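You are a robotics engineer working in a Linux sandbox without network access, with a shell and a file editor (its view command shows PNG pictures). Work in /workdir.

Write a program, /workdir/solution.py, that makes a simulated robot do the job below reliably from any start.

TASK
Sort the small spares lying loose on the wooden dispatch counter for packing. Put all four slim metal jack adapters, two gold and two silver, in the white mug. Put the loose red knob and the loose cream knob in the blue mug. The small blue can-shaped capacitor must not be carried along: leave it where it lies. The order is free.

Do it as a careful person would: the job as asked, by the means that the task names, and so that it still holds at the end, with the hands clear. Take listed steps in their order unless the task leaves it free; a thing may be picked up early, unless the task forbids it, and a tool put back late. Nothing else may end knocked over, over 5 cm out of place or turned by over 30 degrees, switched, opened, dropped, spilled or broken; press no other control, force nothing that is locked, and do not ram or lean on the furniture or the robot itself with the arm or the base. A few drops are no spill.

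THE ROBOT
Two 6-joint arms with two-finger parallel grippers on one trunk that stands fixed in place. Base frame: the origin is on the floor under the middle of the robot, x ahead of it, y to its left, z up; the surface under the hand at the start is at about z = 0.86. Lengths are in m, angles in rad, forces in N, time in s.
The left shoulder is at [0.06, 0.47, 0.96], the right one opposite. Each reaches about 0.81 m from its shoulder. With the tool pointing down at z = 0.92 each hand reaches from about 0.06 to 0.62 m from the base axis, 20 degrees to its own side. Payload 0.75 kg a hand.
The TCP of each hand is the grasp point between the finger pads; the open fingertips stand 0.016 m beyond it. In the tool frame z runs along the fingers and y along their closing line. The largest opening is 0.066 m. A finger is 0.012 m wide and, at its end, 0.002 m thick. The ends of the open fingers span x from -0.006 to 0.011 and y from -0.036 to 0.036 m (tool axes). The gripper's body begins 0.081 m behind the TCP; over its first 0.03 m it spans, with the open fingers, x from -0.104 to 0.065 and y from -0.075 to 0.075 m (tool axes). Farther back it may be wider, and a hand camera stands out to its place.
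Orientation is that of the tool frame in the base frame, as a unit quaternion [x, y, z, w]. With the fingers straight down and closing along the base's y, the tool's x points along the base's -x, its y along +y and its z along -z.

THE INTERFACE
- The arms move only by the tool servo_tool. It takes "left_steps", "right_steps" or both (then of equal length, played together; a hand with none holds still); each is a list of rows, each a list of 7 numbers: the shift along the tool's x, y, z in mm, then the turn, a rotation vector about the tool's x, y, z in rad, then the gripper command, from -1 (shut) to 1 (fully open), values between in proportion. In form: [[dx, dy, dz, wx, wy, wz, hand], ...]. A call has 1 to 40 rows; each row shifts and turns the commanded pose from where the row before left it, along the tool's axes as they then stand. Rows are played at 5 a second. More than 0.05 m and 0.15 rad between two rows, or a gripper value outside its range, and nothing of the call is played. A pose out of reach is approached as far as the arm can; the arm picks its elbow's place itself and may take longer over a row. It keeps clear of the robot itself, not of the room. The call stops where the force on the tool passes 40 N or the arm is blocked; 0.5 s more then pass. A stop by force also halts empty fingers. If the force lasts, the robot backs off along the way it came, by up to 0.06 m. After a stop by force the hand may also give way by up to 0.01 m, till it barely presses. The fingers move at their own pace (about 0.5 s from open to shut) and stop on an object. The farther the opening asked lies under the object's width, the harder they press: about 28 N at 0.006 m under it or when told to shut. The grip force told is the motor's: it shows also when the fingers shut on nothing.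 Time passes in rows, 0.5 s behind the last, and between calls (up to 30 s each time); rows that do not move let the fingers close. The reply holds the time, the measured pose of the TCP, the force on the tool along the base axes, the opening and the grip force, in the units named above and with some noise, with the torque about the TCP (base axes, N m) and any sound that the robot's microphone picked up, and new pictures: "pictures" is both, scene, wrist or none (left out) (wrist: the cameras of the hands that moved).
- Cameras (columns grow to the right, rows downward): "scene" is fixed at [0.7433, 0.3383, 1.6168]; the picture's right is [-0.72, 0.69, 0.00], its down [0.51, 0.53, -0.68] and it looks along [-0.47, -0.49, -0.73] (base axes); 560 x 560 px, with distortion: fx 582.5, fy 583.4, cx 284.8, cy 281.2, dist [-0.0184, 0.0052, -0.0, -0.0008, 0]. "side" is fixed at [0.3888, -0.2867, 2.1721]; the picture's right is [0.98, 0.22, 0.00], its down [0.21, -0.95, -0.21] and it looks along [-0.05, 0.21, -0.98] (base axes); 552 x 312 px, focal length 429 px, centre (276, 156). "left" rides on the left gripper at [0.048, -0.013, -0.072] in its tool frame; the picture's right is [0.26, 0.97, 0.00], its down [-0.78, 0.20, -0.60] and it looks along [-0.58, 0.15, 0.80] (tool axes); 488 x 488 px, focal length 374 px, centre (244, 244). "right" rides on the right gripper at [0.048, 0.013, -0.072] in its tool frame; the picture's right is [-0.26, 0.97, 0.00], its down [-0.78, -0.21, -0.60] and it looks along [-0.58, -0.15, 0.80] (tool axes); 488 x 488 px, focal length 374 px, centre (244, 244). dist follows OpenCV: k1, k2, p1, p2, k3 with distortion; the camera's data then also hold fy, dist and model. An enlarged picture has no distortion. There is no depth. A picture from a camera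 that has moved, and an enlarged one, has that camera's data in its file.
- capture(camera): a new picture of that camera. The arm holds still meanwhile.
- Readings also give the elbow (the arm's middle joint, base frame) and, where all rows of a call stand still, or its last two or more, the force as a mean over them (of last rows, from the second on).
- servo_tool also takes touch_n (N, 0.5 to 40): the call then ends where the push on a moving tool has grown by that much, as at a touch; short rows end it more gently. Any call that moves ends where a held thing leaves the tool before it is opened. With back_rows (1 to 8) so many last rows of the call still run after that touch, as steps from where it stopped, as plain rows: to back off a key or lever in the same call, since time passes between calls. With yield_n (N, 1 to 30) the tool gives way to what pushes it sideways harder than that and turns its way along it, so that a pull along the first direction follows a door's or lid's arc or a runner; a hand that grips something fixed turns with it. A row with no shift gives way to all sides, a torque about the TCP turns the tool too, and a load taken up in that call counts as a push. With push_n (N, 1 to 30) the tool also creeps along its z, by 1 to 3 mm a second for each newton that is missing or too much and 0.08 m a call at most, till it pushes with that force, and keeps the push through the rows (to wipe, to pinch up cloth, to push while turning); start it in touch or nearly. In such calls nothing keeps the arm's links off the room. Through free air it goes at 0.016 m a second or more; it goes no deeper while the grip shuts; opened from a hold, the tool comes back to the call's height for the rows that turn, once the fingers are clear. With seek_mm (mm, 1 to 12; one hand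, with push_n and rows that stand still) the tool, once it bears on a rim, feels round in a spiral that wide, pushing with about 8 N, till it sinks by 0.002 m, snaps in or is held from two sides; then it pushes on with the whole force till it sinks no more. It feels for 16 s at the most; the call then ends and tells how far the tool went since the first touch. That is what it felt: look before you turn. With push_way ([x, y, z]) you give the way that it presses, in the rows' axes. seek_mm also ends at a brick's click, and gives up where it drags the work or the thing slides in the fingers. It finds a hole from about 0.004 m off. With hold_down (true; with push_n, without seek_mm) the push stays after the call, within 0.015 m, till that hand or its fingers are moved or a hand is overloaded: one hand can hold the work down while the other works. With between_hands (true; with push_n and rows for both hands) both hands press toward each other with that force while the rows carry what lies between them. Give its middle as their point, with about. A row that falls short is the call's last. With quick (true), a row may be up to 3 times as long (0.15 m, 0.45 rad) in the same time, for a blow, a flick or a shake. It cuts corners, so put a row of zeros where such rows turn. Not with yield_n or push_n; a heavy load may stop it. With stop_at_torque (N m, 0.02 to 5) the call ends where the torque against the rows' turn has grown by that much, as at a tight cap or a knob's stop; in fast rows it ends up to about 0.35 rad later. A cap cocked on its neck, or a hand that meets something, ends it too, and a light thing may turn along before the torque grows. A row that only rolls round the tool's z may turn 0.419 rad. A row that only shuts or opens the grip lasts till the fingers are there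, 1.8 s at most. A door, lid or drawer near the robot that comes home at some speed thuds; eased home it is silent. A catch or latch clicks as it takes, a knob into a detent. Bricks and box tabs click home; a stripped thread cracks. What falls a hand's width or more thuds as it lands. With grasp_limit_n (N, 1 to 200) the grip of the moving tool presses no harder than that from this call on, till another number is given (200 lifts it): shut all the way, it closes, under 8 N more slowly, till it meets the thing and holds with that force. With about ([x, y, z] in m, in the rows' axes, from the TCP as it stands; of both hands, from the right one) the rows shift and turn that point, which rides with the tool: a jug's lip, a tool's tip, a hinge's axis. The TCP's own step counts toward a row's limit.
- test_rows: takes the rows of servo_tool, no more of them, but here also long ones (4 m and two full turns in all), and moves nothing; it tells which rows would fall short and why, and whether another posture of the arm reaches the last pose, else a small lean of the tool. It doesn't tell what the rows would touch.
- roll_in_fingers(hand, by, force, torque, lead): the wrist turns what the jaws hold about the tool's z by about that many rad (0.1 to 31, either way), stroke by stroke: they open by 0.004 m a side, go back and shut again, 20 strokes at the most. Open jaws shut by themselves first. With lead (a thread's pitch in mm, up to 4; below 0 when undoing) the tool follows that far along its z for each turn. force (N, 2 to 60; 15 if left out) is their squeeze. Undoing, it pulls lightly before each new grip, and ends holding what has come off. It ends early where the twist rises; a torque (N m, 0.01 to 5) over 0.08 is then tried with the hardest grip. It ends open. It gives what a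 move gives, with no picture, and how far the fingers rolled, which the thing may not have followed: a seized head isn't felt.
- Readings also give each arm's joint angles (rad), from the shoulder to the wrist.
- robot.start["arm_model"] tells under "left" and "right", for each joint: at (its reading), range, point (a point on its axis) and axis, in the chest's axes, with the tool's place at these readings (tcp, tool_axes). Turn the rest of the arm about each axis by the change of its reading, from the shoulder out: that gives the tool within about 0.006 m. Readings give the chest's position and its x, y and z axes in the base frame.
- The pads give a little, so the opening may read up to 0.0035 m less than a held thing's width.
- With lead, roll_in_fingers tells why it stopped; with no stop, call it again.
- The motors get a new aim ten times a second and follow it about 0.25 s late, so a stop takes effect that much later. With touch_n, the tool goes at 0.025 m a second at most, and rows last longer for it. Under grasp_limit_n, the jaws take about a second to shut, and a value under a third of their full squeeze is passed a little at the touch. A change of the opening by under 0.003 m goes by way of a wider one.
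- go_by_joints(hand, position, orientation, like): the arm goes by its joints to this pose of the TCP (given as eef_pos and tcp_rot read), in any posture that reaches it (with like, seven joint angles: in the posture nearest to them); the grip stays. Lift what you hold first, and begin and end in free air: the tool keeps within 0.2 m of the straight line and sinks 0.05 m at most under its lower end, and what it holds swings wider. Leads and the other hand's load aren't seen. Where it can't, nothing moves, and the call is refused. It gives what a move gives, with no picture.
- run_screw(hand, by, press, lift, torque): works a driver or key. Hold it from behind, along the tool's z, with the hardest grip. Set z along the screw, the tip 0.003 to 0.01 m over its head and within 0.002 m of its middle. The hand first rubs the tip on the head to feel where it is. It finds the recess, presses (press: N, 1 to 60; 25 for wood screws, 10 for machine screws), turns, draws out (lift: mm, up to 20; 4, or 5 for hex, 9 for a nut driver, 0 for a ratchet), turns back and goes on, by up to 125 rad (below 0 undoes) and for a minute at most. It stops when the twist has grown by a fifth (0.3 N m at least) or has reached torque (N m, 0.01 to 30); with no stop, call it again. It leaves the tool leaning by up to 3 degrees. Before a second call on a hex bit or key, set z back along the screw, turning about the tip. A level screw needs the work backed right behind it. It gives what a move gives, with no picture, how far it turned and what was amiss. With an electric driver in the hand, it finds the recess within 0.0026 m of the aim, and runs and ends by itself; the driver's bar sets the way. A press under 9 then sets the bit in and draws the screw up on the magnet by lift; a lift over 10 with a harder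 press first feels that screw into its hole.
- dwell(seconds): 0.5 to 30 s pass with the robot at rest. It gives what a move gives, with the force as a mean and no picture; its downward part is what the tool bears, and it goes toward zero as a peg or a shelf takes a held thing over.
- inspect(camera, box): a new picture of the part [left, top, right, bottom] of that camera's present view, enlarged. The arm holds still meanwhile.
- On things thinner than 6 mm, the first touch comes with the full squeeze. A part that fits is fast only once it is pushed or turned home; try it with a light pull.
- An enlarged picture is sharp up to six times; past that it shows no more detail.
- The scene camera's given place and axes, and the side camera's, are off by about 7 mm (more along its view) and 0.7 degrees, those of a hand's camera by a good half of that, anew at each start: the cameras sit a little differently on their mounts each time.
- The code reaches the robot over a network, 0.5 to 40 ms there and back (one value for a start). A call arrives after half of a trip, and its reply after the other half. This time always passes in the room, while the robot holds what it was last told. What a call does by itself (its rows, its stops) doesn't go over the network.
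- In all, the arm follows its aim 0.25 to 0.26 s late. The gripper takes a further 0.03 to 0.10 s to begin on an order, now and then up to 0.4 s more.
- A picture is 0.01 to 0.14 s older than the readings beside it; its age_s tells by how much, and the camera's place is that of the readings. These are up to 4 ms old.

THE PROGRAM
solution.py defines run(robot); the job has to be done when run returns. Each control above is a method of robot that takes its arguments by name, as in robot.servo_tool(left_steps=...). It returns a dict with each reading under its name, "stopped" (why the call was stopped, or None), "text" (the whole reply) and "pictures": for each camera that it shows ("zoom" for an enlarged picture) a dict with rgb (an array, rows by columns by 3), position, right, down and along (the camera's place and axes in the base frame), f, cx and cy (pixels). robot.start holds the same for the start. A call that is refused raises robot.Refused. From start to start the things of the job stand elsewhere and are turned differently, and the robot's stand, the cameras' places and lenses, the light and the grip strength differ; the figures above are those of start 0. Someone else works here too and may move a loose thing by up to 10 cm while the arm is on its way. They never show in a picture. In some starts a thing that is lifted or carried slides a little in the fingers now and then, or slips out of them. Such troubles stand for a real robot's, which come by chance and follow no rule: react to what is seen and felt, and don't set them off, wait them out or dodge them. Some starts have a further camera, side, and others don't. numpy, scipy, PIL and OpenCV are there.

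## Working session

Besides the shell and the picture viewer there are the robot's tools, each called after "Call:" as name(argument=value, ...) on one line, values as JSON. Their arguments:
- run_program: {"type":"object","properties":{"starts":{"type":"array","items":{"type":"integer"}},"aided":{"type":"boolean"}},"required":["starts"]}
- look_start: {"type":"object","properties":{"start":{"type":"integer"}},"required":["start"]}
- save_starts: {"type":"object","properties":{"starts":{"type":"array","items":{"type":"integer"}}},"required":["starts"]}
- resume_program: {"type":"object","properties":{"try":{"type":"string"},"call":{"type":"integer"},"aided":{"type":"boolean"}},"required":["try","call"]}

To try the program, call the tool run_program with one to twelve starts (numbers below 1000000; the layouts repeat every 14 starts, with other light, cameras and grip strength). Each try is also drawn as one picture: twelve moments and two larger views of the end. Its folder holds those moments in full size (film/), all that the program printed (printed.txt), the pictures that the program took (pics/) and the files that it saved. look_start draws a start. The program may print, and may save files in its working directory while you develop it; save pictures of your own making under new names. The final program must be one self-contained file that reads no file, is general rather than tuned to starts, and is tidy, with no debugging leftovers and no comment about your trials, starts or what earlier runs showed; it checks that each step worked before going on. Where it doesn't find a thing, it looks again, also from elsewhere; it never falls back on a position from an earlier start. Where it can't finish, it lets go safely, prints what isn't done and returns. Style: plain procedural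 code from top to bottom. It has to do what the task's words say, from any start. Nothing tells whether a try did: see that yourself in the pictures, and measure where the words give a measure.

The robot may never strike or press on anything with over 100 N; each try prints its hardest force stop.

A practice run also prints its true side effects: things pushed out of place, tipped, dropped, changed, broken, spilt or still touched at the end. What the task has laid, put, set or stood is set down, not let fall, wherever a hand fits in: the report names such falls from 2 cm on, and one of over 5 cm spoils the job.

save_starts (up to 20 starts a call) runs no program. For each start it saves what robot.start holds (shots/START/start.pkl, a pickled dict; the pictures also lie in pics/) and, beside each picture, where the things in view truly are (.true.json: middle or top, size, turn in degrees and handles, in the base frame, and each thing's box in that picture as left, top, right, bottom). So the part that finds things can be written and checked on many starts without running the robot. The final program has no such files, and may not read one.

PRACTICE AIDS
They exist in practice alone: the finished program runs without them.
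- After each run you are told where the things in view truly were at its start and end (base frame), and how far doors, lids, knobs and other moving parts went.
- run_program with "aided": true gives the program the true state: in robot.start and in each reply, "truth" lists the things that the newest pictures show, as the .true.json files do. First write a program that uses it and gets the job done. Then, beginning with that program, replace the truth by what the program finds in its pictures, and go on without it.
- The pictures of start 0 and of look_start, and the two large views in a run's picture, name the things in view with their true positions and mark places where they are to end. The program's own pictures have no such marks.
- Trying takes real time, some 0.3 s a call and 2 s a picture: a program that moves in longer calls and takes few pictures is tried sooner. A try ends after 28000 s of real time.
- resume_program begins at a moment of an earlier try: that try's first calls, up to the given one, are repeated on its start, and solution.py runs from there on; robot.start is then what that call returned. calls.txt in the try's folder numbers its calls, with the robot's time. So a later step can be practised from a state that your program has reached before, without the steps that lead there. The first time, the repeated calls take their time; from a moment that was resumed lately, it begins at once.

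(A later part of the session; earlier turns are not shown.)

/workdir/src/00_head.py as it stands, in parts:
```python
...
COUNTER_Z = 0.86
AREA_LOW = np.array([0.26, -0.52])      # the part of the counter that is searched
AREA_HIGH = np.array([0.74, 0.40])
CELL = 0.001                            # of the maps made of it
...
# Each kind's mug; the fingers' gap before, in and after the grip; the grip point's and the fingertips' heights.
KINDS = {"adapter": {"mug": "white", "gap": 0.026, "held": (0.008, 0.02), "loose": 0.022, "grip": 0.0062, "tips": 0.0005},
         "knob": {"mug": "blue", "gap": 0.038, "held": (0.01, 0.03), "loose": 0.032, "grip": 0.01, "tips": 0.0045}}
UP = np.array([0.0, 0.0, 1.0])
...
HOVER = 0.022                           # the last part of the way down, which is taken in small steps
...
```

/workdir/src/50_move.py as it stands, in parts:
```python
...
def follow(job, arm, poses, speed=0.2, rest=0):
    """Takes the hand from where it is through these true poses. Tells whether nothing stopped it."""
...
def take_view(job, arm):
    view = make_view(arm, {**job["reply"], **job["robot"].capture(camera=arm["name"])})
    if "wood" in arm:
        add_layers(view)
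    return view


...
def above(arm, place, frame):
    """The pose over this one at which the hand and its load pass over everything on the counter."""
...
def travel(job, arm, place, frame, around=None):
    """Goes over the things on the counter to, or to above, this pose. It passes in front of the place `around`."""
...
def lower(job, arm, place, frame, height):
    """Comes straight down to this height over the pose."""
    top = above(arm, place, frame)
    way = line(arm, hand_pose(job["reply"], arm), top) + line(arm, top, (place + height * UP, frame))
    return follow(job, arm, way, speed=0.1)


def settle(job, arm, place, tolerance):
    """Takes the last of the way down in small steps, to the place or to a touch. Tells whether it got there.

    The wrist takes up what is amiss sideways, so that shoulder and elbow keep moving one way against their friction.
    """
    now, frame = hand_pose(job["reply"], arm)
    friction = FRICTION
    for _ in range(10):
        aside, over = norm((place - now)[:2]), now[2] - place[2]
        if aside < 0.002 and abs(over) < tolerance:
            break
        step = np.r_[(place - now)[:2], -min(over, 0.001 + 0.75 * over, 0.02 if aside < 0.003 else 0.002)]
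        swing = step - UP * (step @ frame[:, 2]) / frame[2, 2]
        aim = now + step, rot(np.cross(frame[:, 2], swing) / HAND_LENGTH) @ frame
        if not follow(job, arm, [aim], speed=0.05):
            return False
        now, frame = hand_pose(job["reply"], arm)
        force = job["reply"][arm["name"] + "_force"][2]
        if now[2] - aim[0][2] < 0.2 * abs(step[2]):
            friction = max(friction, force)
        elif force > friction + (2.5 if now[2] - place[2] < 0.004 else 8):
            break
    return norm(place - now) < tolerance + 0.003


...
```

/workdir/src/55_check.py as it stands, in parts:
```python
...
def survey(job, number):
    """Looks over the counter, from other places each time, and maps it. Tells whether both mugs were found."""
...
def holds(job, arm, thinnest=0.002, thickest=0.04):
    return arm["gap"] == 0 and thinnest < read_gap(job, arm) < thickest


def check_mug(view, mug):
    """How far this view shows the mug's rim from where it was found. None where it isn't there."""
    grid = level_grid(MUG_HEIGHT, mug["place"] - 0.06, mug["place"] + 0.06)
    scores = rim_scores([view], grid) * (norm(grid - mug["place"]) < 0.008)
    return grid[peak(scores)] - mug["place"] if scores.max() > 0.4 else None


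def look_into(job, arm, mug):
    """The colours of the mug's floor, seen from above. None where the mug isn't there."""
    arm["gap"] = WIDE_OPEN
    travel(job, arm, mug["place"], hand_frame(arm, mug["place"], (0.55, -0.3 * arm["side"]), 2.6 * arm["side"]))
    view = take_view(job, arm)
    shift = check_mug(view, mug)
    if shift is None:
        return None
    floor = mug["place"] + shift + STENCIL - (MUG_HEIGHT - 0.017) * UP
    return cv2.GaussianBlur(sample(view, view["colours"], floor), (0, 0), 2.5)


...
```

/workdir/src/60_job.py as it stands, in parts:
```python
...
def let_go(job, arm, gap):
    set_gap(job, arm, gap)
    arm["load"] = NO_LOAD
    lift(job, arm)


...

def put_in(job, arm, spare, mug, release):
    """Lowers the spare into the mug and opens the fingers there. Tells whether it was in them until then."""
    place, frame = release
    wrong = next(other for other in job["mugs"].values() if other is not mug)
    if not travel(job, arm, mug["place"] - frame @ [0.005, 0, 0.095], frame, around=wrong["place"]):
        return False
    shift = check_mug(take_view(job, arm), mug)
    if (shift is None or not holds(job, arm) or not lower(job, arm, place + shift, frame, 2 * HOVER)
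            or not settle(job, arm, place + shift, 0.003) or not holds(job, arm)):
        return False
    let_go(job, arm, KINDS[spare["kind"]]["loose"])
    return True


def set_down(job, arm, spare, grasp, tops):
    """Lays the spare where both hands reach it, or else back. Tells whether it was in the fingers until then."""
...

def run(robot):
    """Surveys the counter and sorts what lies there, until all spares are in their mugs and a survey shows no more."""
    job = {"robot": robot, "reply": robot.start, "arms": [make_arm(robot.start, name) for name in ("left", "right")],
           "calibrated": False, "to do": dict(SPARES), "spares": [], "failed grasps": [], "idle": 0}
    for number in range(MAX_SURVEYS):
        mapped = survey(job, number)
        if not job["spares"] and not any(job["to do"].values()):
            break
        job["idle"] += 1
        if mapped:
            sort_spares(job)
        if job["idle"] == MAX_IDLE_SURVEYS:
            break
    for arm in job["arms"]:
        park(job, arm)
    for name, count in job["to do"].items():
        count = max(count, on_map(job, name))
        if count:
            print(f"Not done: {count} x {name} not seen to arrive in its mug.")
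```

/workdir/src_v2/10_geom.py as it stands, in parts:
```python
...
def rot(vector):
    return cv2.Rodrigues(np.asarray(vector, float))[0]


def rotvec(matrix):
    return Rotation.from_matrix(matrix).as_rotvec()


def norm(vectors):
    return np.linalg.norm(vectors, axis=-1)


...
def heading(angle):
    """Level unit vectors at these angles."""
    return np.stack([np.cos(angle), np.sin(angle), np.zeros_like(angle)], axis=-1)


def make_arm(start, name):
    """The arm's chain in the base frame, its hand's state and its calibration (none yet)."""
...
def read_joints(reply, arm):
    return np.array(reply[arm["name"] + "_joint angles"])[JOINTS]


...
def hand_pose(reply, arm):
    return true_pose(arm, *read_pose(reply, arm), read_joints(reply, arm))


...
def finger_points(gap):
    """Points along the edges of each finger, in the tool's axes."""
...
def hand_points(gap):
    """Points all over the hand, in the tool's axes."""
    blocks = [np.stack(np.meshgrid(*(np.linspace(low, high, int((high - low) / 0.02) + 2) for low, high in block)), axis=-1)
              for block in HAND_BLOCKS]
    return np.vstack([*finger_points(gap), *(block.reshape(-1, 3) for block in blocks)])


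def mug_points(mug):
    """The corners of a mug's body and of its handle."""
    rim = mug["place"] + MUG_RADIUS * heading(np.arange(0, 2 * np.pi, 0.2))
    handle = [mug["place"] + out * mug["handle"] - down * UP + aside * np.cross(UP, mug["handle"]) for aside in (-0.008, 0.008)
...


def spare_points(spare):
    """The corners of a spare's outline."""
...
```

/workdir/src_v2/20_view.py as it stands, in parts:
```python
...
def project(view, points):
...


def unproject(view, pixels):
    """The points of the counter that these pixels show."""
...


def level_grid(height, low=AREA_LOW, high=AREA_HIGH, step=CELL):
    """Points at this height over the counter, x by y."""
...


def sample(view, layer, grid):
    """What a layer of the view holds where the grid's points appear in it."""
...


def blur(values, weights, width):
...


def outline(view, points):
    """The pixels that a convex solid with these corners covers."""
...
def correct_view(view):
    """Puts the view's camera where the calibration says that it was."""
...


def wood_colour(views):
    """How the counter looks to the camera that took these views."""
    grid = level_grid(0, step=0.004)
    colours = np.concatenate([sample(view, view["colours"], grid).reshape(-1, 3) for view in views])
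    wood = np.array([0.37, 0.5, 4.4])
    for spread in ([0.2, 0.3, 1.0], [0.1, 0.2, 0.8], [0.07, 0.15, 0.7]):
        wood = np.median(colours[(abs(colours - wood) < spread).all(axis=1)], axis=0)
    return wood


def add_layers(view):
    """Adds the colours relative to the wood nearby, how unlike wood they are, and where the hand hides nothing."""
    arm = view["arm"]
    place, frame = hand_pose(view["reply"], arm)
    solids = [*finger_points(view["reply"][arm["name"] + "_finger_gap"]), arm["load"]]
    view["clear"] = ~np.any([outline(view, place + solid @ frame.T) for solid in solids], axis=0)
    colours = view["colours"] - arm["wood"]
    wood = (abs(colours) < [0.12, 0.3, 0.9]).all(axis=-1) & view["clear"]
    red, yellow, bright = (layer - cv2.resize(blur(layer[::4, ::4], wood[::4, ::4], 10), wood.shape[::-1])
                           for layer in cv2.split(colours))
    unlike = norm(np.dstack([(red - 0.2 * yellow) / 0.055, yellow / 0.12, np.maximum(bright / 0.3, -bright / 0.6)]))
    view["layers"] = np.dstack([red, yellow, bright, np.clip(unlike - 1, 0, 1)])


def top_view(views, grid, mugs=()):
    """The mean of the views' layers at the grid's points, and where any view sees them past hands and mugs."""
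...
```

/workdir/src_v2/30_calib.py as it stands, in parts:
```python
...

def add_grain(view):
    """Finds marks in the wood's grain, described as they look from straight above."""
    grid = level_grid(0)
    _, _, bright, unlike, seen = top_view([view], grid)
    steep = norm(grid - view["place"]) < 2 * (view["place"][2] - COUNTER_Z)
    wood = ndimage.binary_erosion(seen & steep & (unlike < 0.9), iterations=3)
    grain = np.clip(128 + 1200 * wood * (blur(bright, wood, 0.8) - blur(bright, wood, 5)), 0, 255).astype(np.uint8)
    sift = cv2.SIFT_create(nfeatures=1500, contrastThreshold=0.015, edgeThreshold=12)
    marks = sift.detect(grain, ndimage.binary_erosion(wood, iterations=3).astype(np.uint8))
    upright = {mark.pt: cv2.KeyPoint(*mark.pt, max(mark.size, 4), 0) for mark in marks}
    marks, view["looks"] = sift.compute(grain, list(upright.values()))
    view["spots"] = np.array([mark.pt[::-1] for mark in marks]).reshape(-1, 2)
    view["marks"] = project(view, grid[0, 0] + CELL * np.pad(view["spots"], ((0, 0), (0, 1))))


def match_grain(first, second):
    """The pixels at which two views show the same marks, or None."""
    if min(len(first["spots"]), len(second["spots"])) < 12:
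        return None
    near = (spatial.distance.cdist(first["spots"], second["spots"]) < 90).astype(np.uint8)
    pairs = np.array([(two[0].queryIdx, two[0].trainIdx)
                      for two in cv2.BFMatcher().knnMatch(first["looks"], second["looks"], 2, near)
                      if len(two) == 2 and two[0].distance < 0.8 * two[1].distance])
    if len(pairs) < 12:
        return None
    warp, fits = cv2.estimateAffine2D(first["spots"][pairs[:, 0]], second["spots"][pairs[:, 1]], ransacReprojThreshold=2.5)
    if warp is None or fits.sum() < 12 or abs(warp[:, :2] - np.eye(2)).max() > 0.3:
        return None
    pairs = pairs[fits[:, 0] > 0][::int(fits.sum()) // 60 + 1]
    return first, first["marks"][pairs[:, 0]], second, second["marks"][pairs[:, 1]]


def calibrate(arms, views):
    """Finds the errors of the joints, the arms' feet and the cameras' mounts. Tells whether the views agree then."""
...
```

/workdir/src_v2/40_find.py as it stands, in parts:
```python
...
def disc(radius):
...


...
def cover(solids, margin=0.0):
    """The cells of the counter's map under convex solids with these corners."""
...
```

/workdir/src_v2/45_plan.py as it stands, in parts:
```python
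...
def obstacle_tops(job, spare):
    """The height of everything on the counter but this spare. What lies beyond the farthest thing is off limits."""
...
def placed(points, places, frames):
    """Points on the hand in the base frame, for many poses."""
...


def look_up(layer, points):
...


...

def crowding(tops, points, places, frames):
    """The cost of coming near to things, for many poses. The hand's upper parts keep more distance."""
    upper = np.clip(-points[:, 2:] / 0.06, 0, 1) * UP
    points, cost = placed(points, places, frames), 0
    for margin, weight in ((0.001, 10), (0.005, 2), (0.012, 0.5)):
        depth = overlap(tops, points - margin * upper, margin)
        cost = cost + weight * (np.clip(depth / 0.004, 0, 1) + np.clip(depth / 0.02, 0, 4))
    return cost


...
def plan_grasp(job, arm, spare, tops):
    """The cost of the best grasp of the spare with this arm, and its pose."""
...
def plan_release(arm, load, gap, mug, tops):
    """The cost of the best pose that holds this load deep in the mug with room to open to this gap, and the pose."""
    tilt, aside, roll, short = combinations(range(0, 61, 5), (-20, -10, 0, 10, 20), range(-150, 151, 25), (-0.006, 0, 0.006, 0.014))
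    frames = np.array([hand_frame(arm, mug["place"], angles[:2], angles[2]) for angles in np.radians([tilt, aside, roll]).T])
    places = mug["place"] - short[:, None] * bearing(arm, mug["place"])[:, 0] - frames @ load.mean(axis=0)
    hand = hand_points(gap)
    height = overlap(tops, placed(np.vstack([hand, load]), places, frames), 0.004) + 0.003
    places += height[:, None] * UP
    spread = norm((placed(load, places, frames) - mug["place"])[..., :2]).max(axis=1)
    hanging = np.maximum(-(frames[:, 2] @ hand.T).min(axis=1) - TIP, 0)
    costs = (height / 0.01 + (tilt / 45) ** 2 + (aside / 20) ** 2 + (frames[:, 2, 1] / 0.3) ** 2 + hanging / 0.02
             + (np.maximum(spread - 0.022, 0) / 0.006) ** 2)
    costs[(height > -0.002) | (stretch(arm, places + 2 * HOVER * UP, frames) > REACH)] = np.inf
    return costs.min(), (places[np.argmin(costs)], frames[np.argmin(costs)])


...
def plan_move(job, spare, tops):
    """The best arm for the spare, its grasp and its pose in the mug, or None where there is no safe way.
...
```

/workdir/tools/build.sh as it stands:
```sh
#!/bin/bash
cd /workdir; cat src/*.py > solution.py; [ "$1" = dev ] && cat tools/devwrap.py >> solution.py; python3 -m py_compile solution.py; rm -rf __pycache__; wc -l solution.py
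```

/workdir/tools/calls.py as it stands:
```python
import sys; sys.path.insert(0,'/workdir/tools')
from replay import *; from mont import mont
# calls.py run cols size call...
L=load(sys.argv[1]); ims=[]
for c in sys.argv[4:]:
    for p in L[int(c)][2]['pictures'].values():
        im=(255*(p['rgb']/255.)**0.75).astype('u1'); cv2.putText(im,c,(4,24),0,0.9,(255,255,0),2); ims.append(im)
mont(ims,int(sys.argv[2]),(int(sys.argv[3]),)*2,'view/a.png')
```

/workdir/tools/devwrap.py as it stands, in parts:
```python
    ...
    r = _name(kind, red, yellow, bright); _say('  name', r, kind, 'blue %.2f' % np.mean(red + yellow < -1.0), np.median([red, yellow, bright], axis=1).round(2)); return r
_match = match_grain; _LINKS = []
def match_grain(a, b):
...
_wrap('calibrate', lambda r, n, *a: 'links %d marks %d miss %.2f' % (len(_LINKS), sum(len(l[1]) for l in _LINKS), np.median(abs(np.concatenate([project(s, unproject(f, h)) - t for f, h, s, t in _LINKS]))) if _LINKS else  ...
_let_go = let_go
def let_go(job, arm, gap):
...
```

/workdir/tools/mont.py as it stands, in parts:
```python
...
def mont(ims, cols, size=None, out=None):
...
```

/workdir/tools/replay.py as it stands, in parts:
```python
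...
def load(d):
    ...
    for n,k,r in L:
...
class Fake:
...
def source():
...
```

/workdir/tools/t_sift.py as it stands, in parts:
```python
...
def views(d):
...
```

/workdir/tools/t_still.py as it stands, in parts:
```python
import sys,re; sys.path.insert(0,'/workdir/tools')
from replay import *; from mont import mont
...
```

```bash
cd /workdir; cat > tools/rows.py <<'E'
import sys, pickle, numpy as np
np.set_printoptions(precision=4, suppress=True, linewidth=200)
log=pickle.load(open(f'/workdir/runs/{sys.argv[1]}/log.pkl','rb'))
for i in range(int(sys.argv[2]),int(sys.argv[3])+1):
    n,k,r=log[i]
    if n!='servo_tool': continue
    a=list(k)[0].split('_')[0]; rows=np.array(k[a+'_steps'])
    print(i,len(rows),rows[:,:3].sum(0).round(1),rows[-1,6].round(2),np.array(r[a+'_eef_pos']),r[a+'_force'],r[a+'_finger_gap'],r[a+'_grasp_force'],r['stopped'] and r['stopped'][:30])
E
python3 tools/rows.py 009_start75 77 85; python3 tools/calls.py 009_start75 3 400 79 86 92; for s in 67 68 69 70 71 73 75 76 77 78; do echo -n "$s: "; grep -B3 -E "pick_up" runs/009_start$s/dev.txt | grep settle | sed 's/.*settle True//; s/err//' | tr -s ' ' | tr -d '\n'; echo; done
```

```text
77 16 [ -11.5 -136.3  -44.8] -0.21 [ 0.4145 -0.2992  1.0143] [15.8, 8.6, 2.0] 0.026 0.1 None
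78 9 [ 14.7   8.9 114.9] -0.21 [ 0.4178 -0.297   0.9138] [1.8, 0.4, 6.5] 0.026 0.1 None
80 3 [ 2.5 -0.8 20. ] -0.21 [ 0.4181 -0.2984  0.8926] [2.6, 1.1, 6.1] 0.026 0.1 None
81 2 [ 2.4  0.4 13.5] -0.21 [ 0.4175 -0.2983  0.8795] [2.1, 2.0, 7.3] 0.026 0.0 None
82 1 [0.3 0.3 3.8] -0.21 [ 0.418 -0.298  0.878] [-2.7, 0.9, 12.8] 0.0268 1.2 None
83 4 [0. 0. 0.] -1.0 [ 0.4177 -0.3     0.8779] [-2.5, -1.0, -4.8] 0.0116 24.9 stopped in row 1 (right hand):
84 10 [ -21.7   -9.7 -143.5] -1.0 [ 0.4136 -0.3033  1.0101] [0.3, 0.7, -8.9] 0.0116 24.5 None
85 16 [-20.  113.   -7.7] -1.0 [ 0.5388 -0.3034  1.0525] [-18.3, -4.6, -6.8] 0.0116 25.3 None
67:  n=2 [-0.2 -0.6 0.1] n=3 [-0.3 -0.6 -0.6] n=3 [-0.2 0.3 0.7] n=2 [-0. 0.1 -0.6] n=10 [-1.7 -1.6 -2.2] n=3 [ 0.3 0.7 -0.4]
68:  n=2 [0.5 0.7 0.7] n=4 [-0.4 -0.3 -0.2] n=3 [ 0.6 -0.9 0.2] n=8 [ 0.9 -0.3 0.8] n=3 [ 0.2 -0.5 0.2] n=3 [ 0.6 -0.1 1.2]
69:  n=4 [0.8 0.5 0.4] n=3 [-1.1 -0.3 -0.5] n=3 [-0. -0.2 1. ] n=3 [-0.4 -0.2 0.3] n=2 [0.4 0.4 0. ] n=2 [-0.7 -1.2 1.2]
70:  n=2 [0.6 0. 1.1] n=2 [ 0.6 -1. 0.2] n=3 [-0.3 -0.2 -0.2] n=3 [-0.1 0.2 0.3] n=3 [ 0. -0.3 1.1] n=10 [-0.5 0.3 -1.6]
71:  n=3 [-0.3 -0.2 -0.3] n=2 [ 0.2 -0.6 0.7] n=6 [0.4 0.9 0.8] n=3 [-0. 0.6 0.7] n=3 [ 0.2 0.9 -0.4] n=3 [-0.1 0.1 0.1] n=2 [0. 0.1 1.2]
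73:  n=2 [-0.7 -0.8 1. ] n=2 [-0.5 -0.2 0. ] n=3 [-1.1 -0.8 2.3] n=2 [ 0.8 0.3 -0.4] n=3 [-0.1 -0.6 1.7] n=2 [0.2 0.8 1.2]
75:  n=3 [-0.3 0.3 1.4] n=4 [-0.1 -0.9 2.2] n=3 [0.2 0.4 2.3] n=3 [-0.2 -0.6 -0. ] n=3 [ 0.2 -0.4 -0.6] n=3 [0.2 0.2 0. ]
76:  n=3 [0.3 0.8 0.5] n=3 [ 0.3 -0.2 1.2] n=3 [-0.2 -0.1 0.8] n=3 [-0.6 -0.3 0.5] n=6 [ 0.5 0.3 -1. ] n=10 [-0.1 -0.4 -1.6] n=2 [-0.2 -0.3 1. ]
77:  n=2 [ 0.7 -0.8 0.9] n=3 [ 0.3 -0. 0. ] n=2 [-0.5 1.2 -0.5] n=3 [ 0.9 -0.2 -1. ] n=3 [-0.2 0.3 0.9] n=3 [-0.6 -0.1 -0.3]
78:  n=3 [-0.1 0.1 -0.1] n=2 [ 0.8 -1.5 -0.2] n=3 [ 0.1 -0.4 0.8] n=2 [ 0. -0.1 -0.1] n=6 [ 0.5 0.1 -0.8] n=3 [-1. -1.3 -0.1]
```

View /workdir/view/a.png

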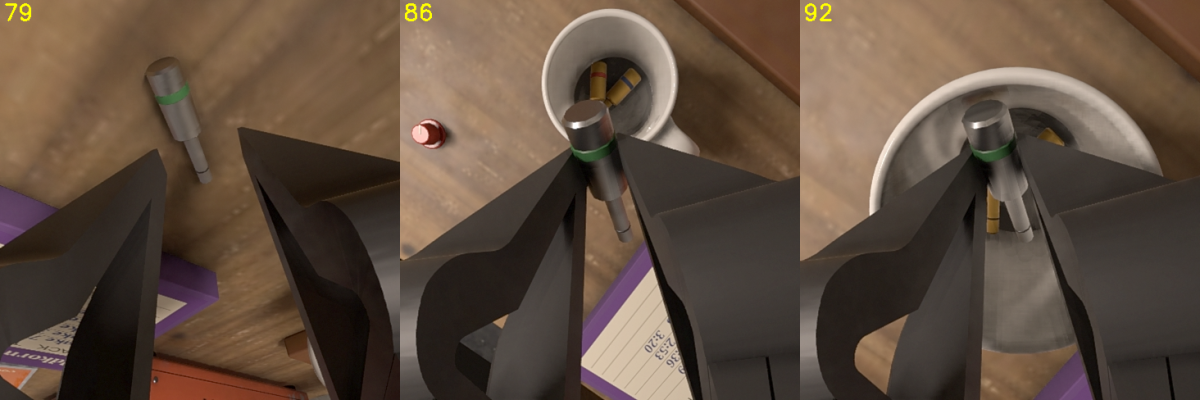

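```bash
cd /workdir; cat > tools/ed.py <<'E'
def sub(f,a,b):
    f='/workdir/'+f; s=open(f).read(); assert s.count(a)==1,(f,a,s.count(a)); open(f,'w').write(s.replace(a,b))
def fun(f,name,text):
    import re
    f='/workdir/'+f; s=open(f).read(); a=s.index('def %s('%name); m=re.search(r'\n\n\n|\n*\Z',s[a:]); open(f,'w').write(s[:a]+text.strip('\n')+s[a+m.start():])
E
python3 - <<'E'
import sys; sys.path.insert(0,'/workdir/tools')
from ed import *
fun('src/20_view.py','make_view','''
def colours(view):
    """The redness, yellowness and brightness of each pixel."""
    red, green, blue = cv2.split(np.log(cv2.GaussianBlur(view["rgb"].astype(np.float32), (0, 0), 0.8) + 4))
    return np.dstack([red - green, green - blue, green])


def make_view(arm, reply):
    """The hand camera's picture in this reply, with the camera's pose and lens."""
    picture = reply["pictures"][arm["name"]]
    frame = rot(rotvec(np.column_stack([picture["right"], picture["down"], picture["along"]])))
    lens = np.array([[picture["f"], 0, picture["cx"] - 0.5], [0, picture["f"], picture["cy"] - 0.5], [0, 0, 1]])
    view = {"arm": arm, "reply": reply, "joints": read_joints(reply, arm), "rgb": np.asarray(picture["rgb"]),
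            "read": (np.array(picture["position"]), frame), "lens": lens}
    correct_view(view)
    return view
''')
fun('src/20_view.py','wood_colour','''
def wood_colour(views):
    """How the counter looks to the camera that took these views."""
    grid = level_grid(0, step=0.004)
    samples = np.concatenate([sample(view, colours(view), grid).reshape(-1, 3) for view in views])
    wood = np.array([0.37, 0.5, 4.4])
    for spread in ([0.2, 0.3, 1.0], [0.1, 0.2, 0.8], [0.07, 0.15, 0.7]):
        wood = np.median(samples[(abs(samples - wood) < spread).all(axis=1)], axis=0)
    return wood
''')
fun('src/20_view.py','add_layers','''
def add_layers(view):
    """Adds the colours relative to the wood nearby, how unlike wood they are, and where the hand hides nothing."""
    arm = view["arm"]
    place, frame = hand_pose(view["reply"], arm)
    solids = [*finger_points(view["reply"][arm["name"] + "_finger_gap"]), arm["load"]]
    view["clear"] = ~np.any([outline(view, place + solid @ frame.T) for solid in solids], axis=0)
    tints = colours(view) - arm["wood"]
    wood = (abs(tints) < [0.12, 0.3, 0.9]).all(axis=-1) & view["clear"]
    red, yellow, bright = (layer - cv2.resize(blur(layer[::4, ::4], wood[::4, ::4], 10), wood.shape[::-1])
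                           for layer in cv2.split(tints))
    unlike = norm(np.dstack([(red - 0.2 * yellow) / 0.055, yellow / 0.12, np.maximum(bright / 0.3, -bright / 0.6)]))
    view["layers"] = np.dstack([red, yellow, bright, np.clip(unlike - 1, 0, 1)]).astype(np.float16)
''')
sub('src/55_check.py','view["colours"]','colours(view)')
fun('src/30_calib.py','add_grain','''
def add_grain(view):
    """Finds marks in the wood's grain, described as they look from straight above."""
    middle = unproject(view, view["lens"][:2, 2])[:2]
    grid = level_grid(0, np.maximum(AREA_LOW, middle - 0.25), np.minimum(AREA_HIGH, middle + 0.25))
    _, _, bright, unlike, seen = top_view([view], grid)
    steep = norm(grid - view["place"]) < 2 * (view["place"][2] - COUNTER_Z)
    wood = ndimage.binary_erosion(seen & steep & (unlike < 0.9), iterations=3)
    grain = np.clip(128 + 1200 * wood * (blur(bright, wood, 0.8) - blur(bright, wood, 5)), 0, 255).astype(np.uint8)
    sift = cv2.SIFT_create(nfeatures=1500, contrastThreshold=0.015, edgeThreshold=12)
    marks = sift.detect(grain, ndimage.binary_erosion(wood, iterations=3).astype(np.uint8))
    upright = {mark.pt: cv2.KeyPoint(*mark.pt, max(mark.size, 4), 0) for mark in marks}
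    marks, view["looks"] = sift.compute(grain, list(upright.values()))
    view["spots"] = grid[0, 0, :2] + CELL * np.array([mark.pt[::-1] for mark in marks]).reshape(-1, 2)
    view["marks"] = project(view, np.insert(view["spots"], 2, COUNTER_Z, axis=1))
''')
fun('src/30_calib.py','match_grain','''
def match_grain(first, second):
    """The pixels at which two views show the same marks, or None."""
    if min(len(first["spots"]), len(second["spots"])) < 12:
        return None
    near = (spatial.distance.cdist(first["spots"], second["spots"]) < 0.09).astype(np.uint8)
    pairs = np.array([(two[0].queryIdx, two[0].trainIdx)
                      for two in cv2.BFMatcher().knnMatch(first["looks"], second["looks"], 2, near)
                      if len(two) == 2 and two[0].distance < 0.8 * two[1].distance])
    if len(pairs) < 12:
        return None
    warp, fits = cv2.estimateAffine2D(first["spots"][pairs[:, 0]] / CELL, second["spots"][pairs[:, 1]] / CELL,
                                      ransacReprojThreshold=2.5)
    if warp is None or fits.sum() < 12 or abs(warp[:, :2] - np.eye(2)).max() > 0.3:
        return None
    pairs = pairs[fits[:, 0] > 0][::int(fits.sum()) // 60 + 1]
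    return first, first["marks"][pairs[:, 0]], second, second["marks"][pairs[:, 1]]
''')
fun('src/45_plan.py','overlap','''
def overlap(tops, points, places, frames, margin):
    """How far each pose would have to rise to stay this far beside what is taller, the upper parts also over it."""
    grown, depth = cv2.dilate(tops, disc(margin)), -np.inf
    for part in np.array_split(points, 20):
        solid = placed(part, places, frames)
        rise = look_up(grown, solid) - solid[..., 2] + margin * np.clip(-part[:, 2] / 0.06, 0, 1)
        depth = np.maximum(depth, rise.max(axis=1))
    return depth
''')
fun('src/45_plan.py','crowding','''
def crowding(tops, points, places, frames):
    """The cost of coming near to things, for many poses."""
    cost = 0
    for margin, weight in ((0.001, 10), (0.005, 2), (0.012, 0.5)):
        depth = overlap(tops, points, places, frames, margin)
        cost = cost + weight * (np.clip(depth / 0.004, 0, 1) + np.clip(depth / 0.02, 0, 4))
    return cost
''')
sub('src/45_plan.py','overlap(tops, placed(np.vstack([hand, load]), places, frames), 0.004)','overlap(tops, np.vstack([hand, load]), places, frames, 0.004)')
sub('src/50_move.py','''        elif force > friction + (2.5 if now[2] - place[2] < 0.004 else 8):
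''','''        elif force > friction + (2.5 if now[2] - place[2] < 0.004 else 8):
            follow(job, arm, [(now + 0.005 * UP, frame)], speed=0.05)
''')
sub('src/50_move.py','to the place or to a touch. Tells whether it got there.','to the place or to a touch. Tells whether it got there.')
sub('src/00_head.py','"tips": 0.0005','"tips": 0.001')
sub('src/55_check.py','> 0.62','> 0.57')
fun('src/60_job.py','put_in','''
def put_in(job, arm, spare, mug, release):
    """Lowers the spare into the mug and opens the fingers there. Tells whether it was in them until then."""
    place, frame = release
    wrong = next(other for other in job["mugs"].values() if other is not mug)
    if not travel(job, arm, mug["place"] - frame @ [0.005, 0, 0.095], frame, around=wrong["place"]):
        return False
    shift = check_mug(take_view(job, arm), mug)
    inside = (shift is not None and holds(job, arm) and lower(job, arm, place + shift, frame, 2 * HOVER)
              and check_mug(take_view(job, arm), mug) is not None
              and settle(job, arm, place + shift, 0.003) and holds(job, arm))
    if inside:
        let_go(job, arm, KINDS[spare["kind"]]["loose"])
    return inside
''')
s=open('/workdir/tools/devwrap.py').read(); a=s.index('_let_go = let_go'); b=s.index('def run(robot):'); open('/workdir/tools/devwrap.py','w').write(s[:a]+s[b:])
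E
cat >> /tmp/a.py <<'E'
old=pickle.load(open('/workdir/runs/009_start67/cal.pkl','rb'))
for a,(e,w) in zip(job['arms'],old): print((a['error']-e)*1000)
print([(s['name'],s['place'][:2],s['score']) for s in job['spares']])
E
python3 /tmp/a.py
```

```text
imports 111
log 156
calibrate 158 260 4.27s
find_mugs 260 286 0.77s
find_spares 286 297 1.89s
map_counter 297 297 1.01s
plan_grasp 297 297 0.14s
plan_grasp 297 297 0.30s
plan_grasp 297 297 0.37s
plan_grasp 297 297 0.36s
579
[-0.167 -0.848  0.644  0.441 -0.23  -0.098  0.029  0.057 -0.234 -0.038  0.015 -0.005  0.018  0.078  0.115]
[ 0.542  0.385 -0.144 -0.532  0.1    0.735 -0.028 -0.058  0.267  0.154 -0.143 -0.128 -0.34  -0.038 -0.55 ]
[('gold adapter', array([ 0.438, -0.155]), np.float32(0.89829946)), ('silver adapter', array([ 0.408, -0.238]), np.float32(0.81392306)), ('silver adapter', array([ 0.355, -0.101]), np.float32(0.7935431)), ('red knob', array([0.344, 0.   ]), np.float32(0.78278506)), ('cream knob', array([0.415, 0.015]), np.float32(0.77391857)), ('gold adapter', array([ 0.332, -0.206]), np.float32(0.73234993))]
```

```bash
cd /workdir; cat > tools/mkjobs.py <<'E'
import sys; sys.path.insert(0,'/workdir/tools')
from replay import *
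S=source()
for d in sys.argv[1:]:
    L=load(d)
    job={"robot": Fake(L), "reply": L[0][2], "arms": [S.make_arm(L[0][2], n) for n in ("left", "right")],"calibrated": False, "to do": dict(S.SPARES), "spares": [], "failed grasps": [], "idle": 0}
    S.survey(job,0); del job['robot']; job['reply']={k:v for k,v in job['reply'].items() if k!='pictures'}
    pickle.dump(job,open('/tmp/job_%02d.pkl'%(int(d.split('start')[1])%14),'wb')); print(d,len(job['spares']))
E
(python3 tools/mkjobs.py 008_start5{7,8,9} 008_start6{0,1,2,3} &  python3 tools/mkjobs.py 008_start65 009_start{67,68,69,70,78}; wait) | tr '\n' ' '
cat > /tmp/b.py <<'E'
import sys; sys.path.insert(0,'/workdir/tools')
from replay import *; from mont import mont
S=source(); ims=[]
for f in sorted(glob.glob('/tmp/job_*.pkl')):
    job=pickle.load(open(f,'rb')); t=S.obstacle_tops(job,dict(job['spares'][0]))-0.86
    im=cv2.applyColorMap(np.clip(t/0.12*255,0,255).astype('u1'),cv2.COLORMAP_JET)[...,::-1].copy(); im[job['inland']<0]=0
    im=im[::-1,::-1].copy(); cv2.putText(im,f[-6:-4],(5,40),0,1.4,(255,255,255),3); ims.append(im)
mont(ims,3,(460,245),'view/a.png')
E
python3 /tmp/b.py
```

```text
008_start65 6 009_start67 6 009_start68 6 009_start69 6 009_start70 6 009_start78 6 008_start57 6 008_start58 6 008_start59 6 008_start60 6 008_start61 6 008_start62 6 008_start63 6 
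```

View /workdir/view/a.png

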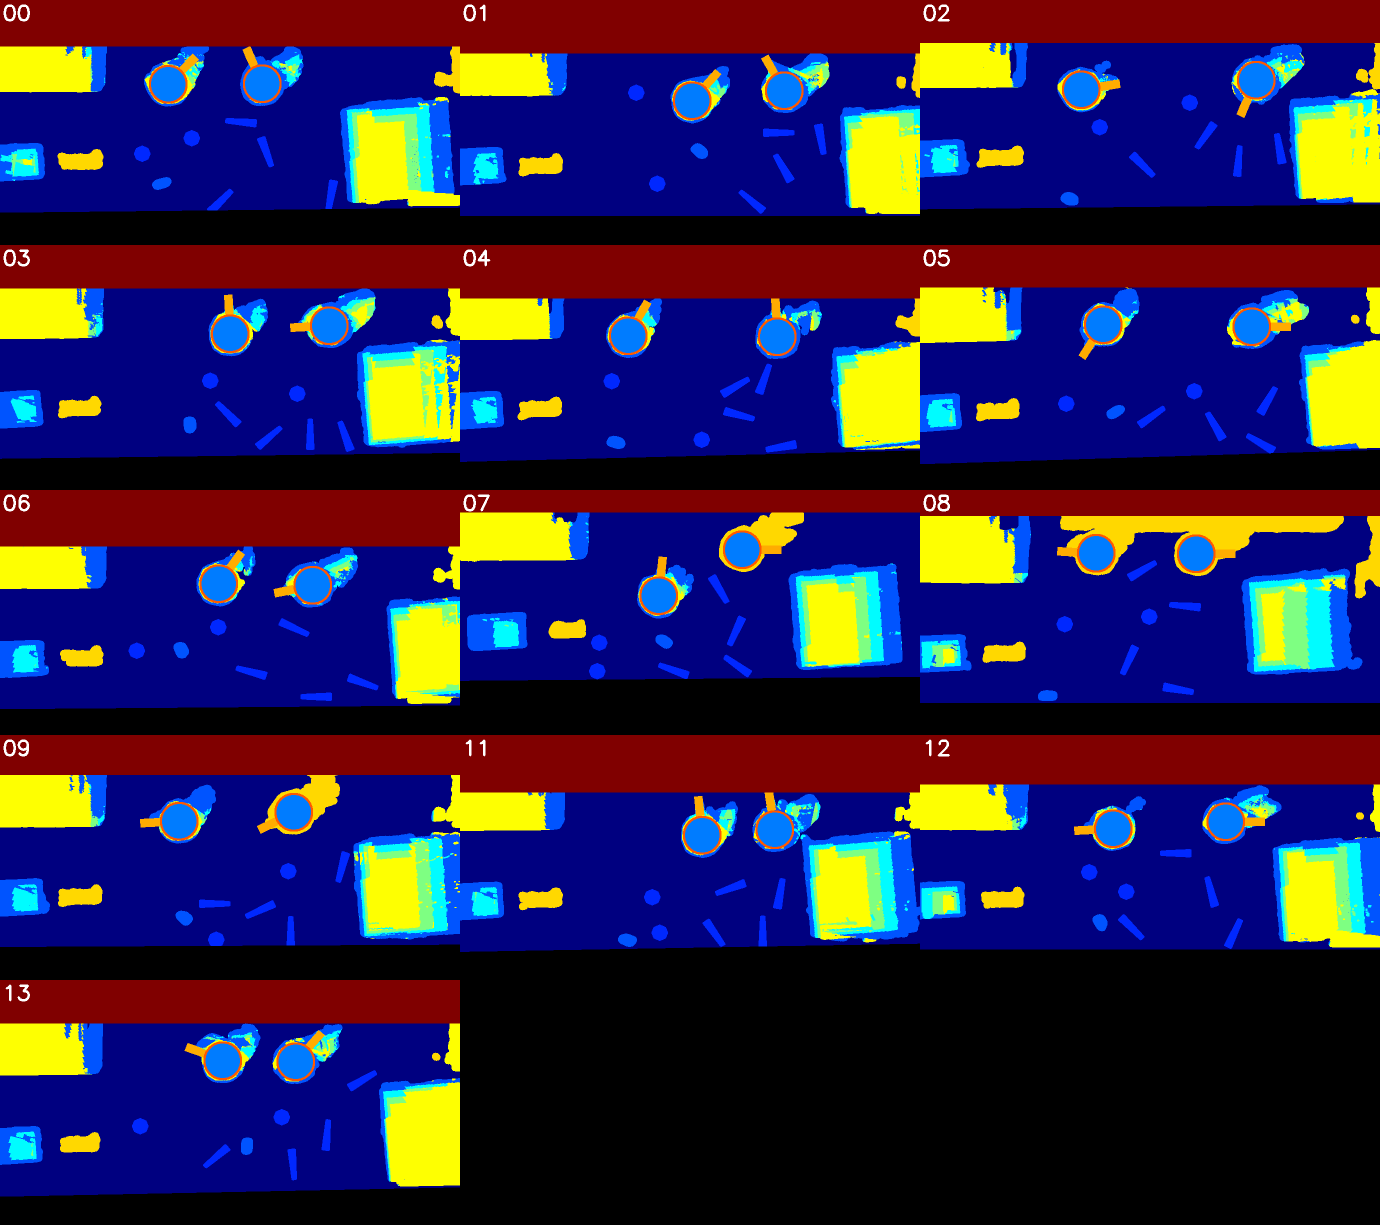

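View /workdir/runs/009_start69/film.png

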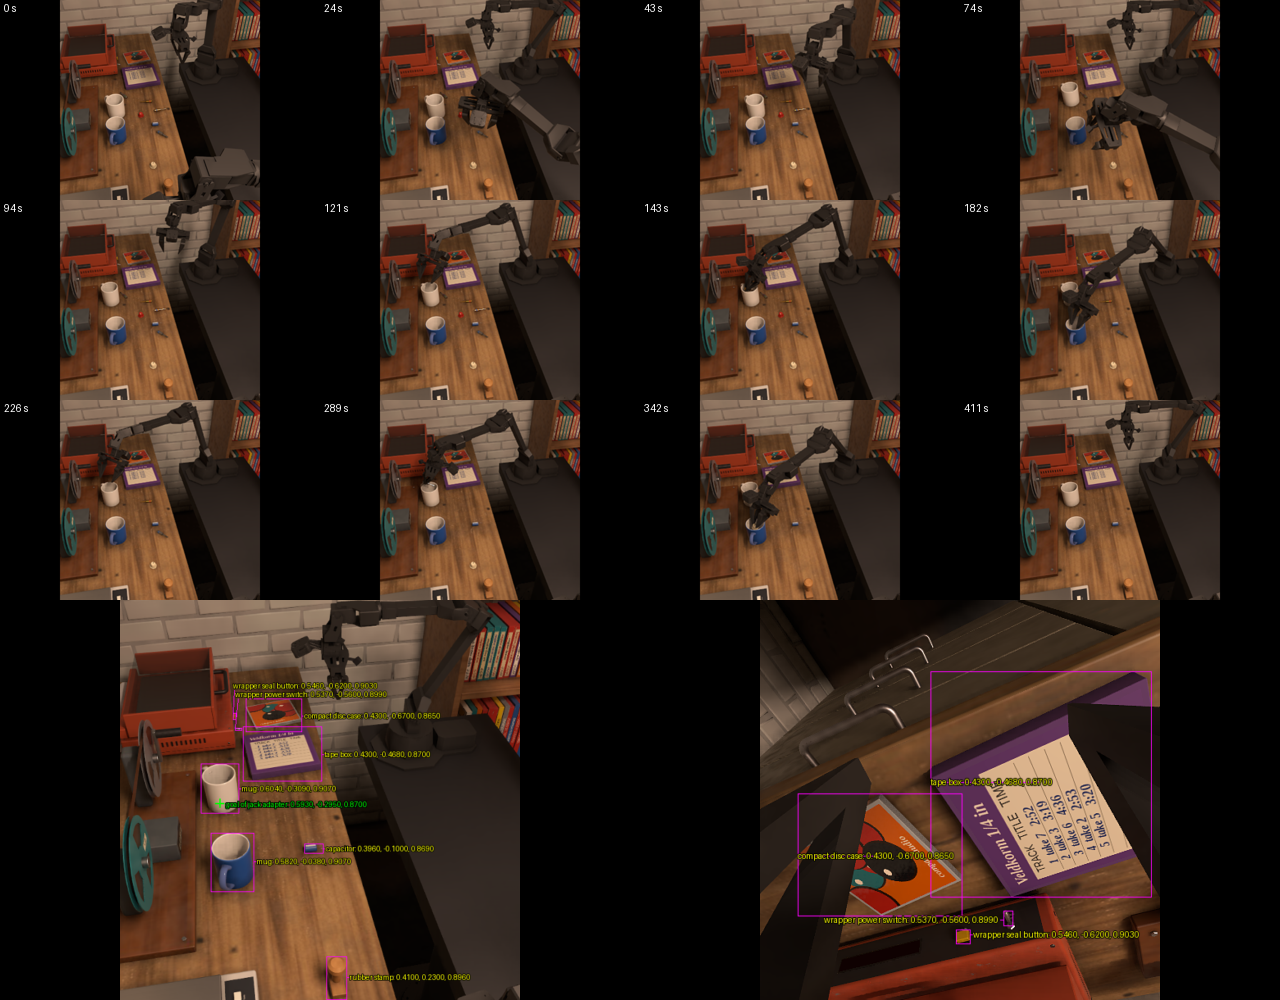

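```bash
cd /workdir; cat > tools/t_mc.py <<'E'
import sys,copy; sys.path.insert(0,'/workdir/tools')
from replay import *; from mont import mont
from scipy import ndimage
cv2.setNumThreads(1)
S=source(); seed,N,CLEAR,MAXCL=int(sys.argv[1]),int(sys.argv[2]),float(sys.argv[3]),float(sys.argv[4]); rng=np.random.default_rng(seed)
files=sorted(glob.glob('/tmp/job_*.pkl')); grid=S.level_grid(0); fails=[]; costs=[]; tried=0
for n in range(N):
    f=files[n%len(files)]; job=pickle.load(open(f,'rb'))
    what=sys.argv[5]; thing=list(job['mugs'].values())[rng.integers(2)] if what=='mug' else job['spares'][rng.integers(6)]
    h=job['heights'].copy()
    for m in job['mugs'].values():
        sh=(S.norm((grid-m['place'])[...,:2])<0.05)|(S.norm((grid-m['place'])[...,:2])<0.12)&(grid[...,0]>m['place'][0]-0.02)&(grid[...,1]<m['place'][1]+0.06)|S.cover(S.mug_points(m)[1:],0.008)
        h[sh]=0
        if m is thing: job['heights'][sh]=0
    occ=(h>0)|(job['inland']<-CLEAR)|(job['inland']>0.345)|S.cover([S.spare_points(s) for s in job['spares'] if s is not thing])|S.cover([p for m in job['mugs'].values() if m is not thing for p in S.mug_points(m)])
    D=ndimage.distance_transform_edt(~occ)*0.001; p0=thing['place'].copy()
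    for k in range(300):
        thing['place']=p0+rng.uniform(.04,.1)*S.heading(rng.uniform(0,7))
        if what=='fall': thing['way']=S.heading(rng.uniform(0,7))
        c=S.cover(S.mug_points(thing) if what=='mug' else [S.spare_points(thing)])
        if c.any() and D[c].min()>CLEAR:
            tried+=1
            if D[c].min()<MAXCL: break
    else: continue
    todo=[s for s in job['spares'] if S.norm((s['place']-thing['place'])[:2])<0.1] if what=='mug' else [thing]
    if what=='mug' and not todo: todo=[next(s for s in job['spares'] if job['mugs'][S.KINDS[s['kind']]['mug']] is thing)]
    job['spares']=todo
    for s in todo:
        job['spares']=[s]; tops=S.obstacle_tops(job,s); pl=S.plan_move(job,s,tops)
        if pl is None:
            fails.append((job.copy(),s,tops)); print(f[-6:-4],s['name'],s['place'][:2],'clear %.3f'%D[c].min(),[round(S.plan_grasp(job,a,s,tops)[0]) for a in job['arms']],flush=True)
        else:
            arm,g,r=pl; costs.append(S.overlap(tops,S.hand_points(S.KINDS[s['kind']]['gap']),g[0][None],g[1][None],0.001)[0])
print('fails',len(fails),'of',N,'sampled',tried,'plans w/ overlap',np.sort([c for c in costs if c>0]))
ims=[]
for job,s,t in fails[:24]:
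    im=cv2.applyColorMap(np.clip((t-.86)/0.12*255,0,255).astype('u1'),cv2.COLORMAP_JET)[...,::-1].copy(); im[S.cover([S.spare_points(s)])]=255
    c=((s['place'][:2]-S.AREA_LOW)*1000).astype(int); im=np.pad(im,((100,100),(100,100),(0,0)))[c[0]:c[0]+200,c[1]:c[1]+200]; ims.append(im[::-1,::-1].copy())
if ims: mont(ims,6,(202,202),'view/mc_%s.png'%what)
E
export OMP_NUM_THREADS=1 OPENBLAS_NUM_THREADS=1; (timeout 560 python3 tools/t_mc.py 1 195 0.012 1 spare > /tmp/o1 2>&1 & timeout 560 python3 tools/t_mc.py 2 195 0.012 1 mug > /tmp/o2 2>&1; wait); cat /tmp/o1 /tmp/o2
```

```text
08 red knob [ 0.444 -0.058] clear 0.018 [1, 0]
08 red knob [ 0.452 -0.037] clear 0.013 [0, 0]
08 cream knob [0.433 0.142] clear 0.033 [0, 2]
08 red knob [0.536 0.006] clear 0.024 [1, 1]
Traceback (most recent call last):
  File "/workdir/tools/t_mc.py", line 31, in <module>
    fails.append((job.copy(),s,tops)); print(f[-6:-4],s['name'],s['place'][:2],'clear %.3f'%D[c].min(),[round(S.plan_grasp(job,a,s,tops)[0]) for a in job['arms']],flush=True)
                                                                                                        ~~~~~^^^^^^^^^^^^^^^^^^^^^^^^^^^^^^^
OverflowError: cannot convert float infinity to integer
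02 cream knob [0.485 0.04 ] clear 0.029 [0, 1]
05 red knob [ 0.447 -0.149] clear 0.017 [2, 0]
12 red knob [ 0.426 -0.013] clear 0.027 [0, 0]
05 red knob [ 0.447 -0.149] clear 0.034 [2, 0]
fails 4 of 195 sampled 195 plans w/ overlap []
```

```bash
cd /workdir; python3 - <<'E'
import sys; sys.path.insert(0,'/workdir/tools')
from ed import *
sub('src/45_plan.py','(height > -0.002)','(height > 0.008)')
sub('tools/t_mc.py','[round(S.plan_grasp(job,a,s,tops)[0])','[round(min(999,S.plan_grasp(job,a,s,tops)[0]))')
E
export OMP_NUM_THREADS=1 OPENBLAS_NUM_THREADS=1; (timeout 560 python3 tools/t_mc.py 1 390 0.012 1 spare > /tmp/o1 2>&1 & timeout 560 python3 tools/t_mc.py 2 260 0.012 1 mug > /tmp/o2 2>&1; wait); cat /tmp/o1 /tmp/o2
```

```text
01 silver adapter [ 0.574 -0.328] clear 0.030 [999, 50]
fails 1 of 390 sampled 390 plans w/ overlap [0.    0.027 0.029 0.03 ]
fails 0 of 260 sampled 260 plans w/ overlap []
```

```bash
cd /workdir; export OMP_NUM_THREADS=1 OPENBLAS_NUM_THREADS=1; timeout 560 python3 tools/t_mc.py 3 130 0.0005 0.012 fall
```

```text
fails 0 of 130 sampled 664 plans w/ overlap [0.011 0.011 0.027]
```

```bash
cd /workdir; tools/build.sh dev; cat > tools/sum.sh <<'E'
#!/bin/bash
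cd /workdir; for d in runs/$1_*; do echo "== $d"; cat $d/printed.txt | tail -5; grep -E "TEXT|False|\(None|None$|links|real" $d/dev.txt | grep -v " name " | cut -c1-130; grep find_spares $d/dev.txt | grep -oE "[a-z]+\([^)]*\)0\.[3-6][0-9]" | tr '\n' ' '; echo -n "| mug "; grep check_mug $d/dev.txt | grep -v None | sed 's/.*, //; s/)//' | sort -n | head -2 | tr '\n' ' '; echo -n "| chg "; grep changed_share $d/dev.txt | sed 's/.*(//; s/,.*//' | sort -n | head -2 | tr '\n' ' '; echo; done
E
chmod +x tools/sum.sh; cat runs/009_*/dev.txt | grep " name " | sed 's/.*name //' | tr -d '[]' | python3 -c "
import sys,collections,numpy as np
D=collections.defaultdict(list)
for l in sys.stdin:
    a,b=l.split(' blue '); v=[float(x) for x in b.split()]; D[a+(' B' if a.startswith('None') and v[0]>.25 else '')].append(v)
for k,v in D.items(): v=np.array(v); print(k,len(v),v.min(0),v.max(0))
"
```

```text
969 solution.py
gold adapter adapter 26 [ 0.    0.01  0.25 -0.54] [ 0.    0.13  0.47 -0.04]
silver adapter adapter 30 [ 0.   -0.21 -0.27 -0.39] [ 0.01 -0.09 -0.12  0.16]
red knob knob 14 [ 0.    0.72 -0.07 -0.92] [ 0.    0.92 -0.05 -0.71]
cream knob knob 14 [ 0.   -0.16 -0.15  0.29] [ 0.   -0.12 -0.09  0.45]
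None knob B 22 [ 0.33 -0.41 -0.61 -0.49] [ 0.47 -0.34 -0.55 -0.27]
None knob 28 [ 0.   -0.34 -0.52 -1.43] [ 0.21  0.14  0.18 -0.49]
None adapter 18 [ 0.    0.04 -0.74 -1.66] [ 0.    0.15  0.18 -0.21]
```

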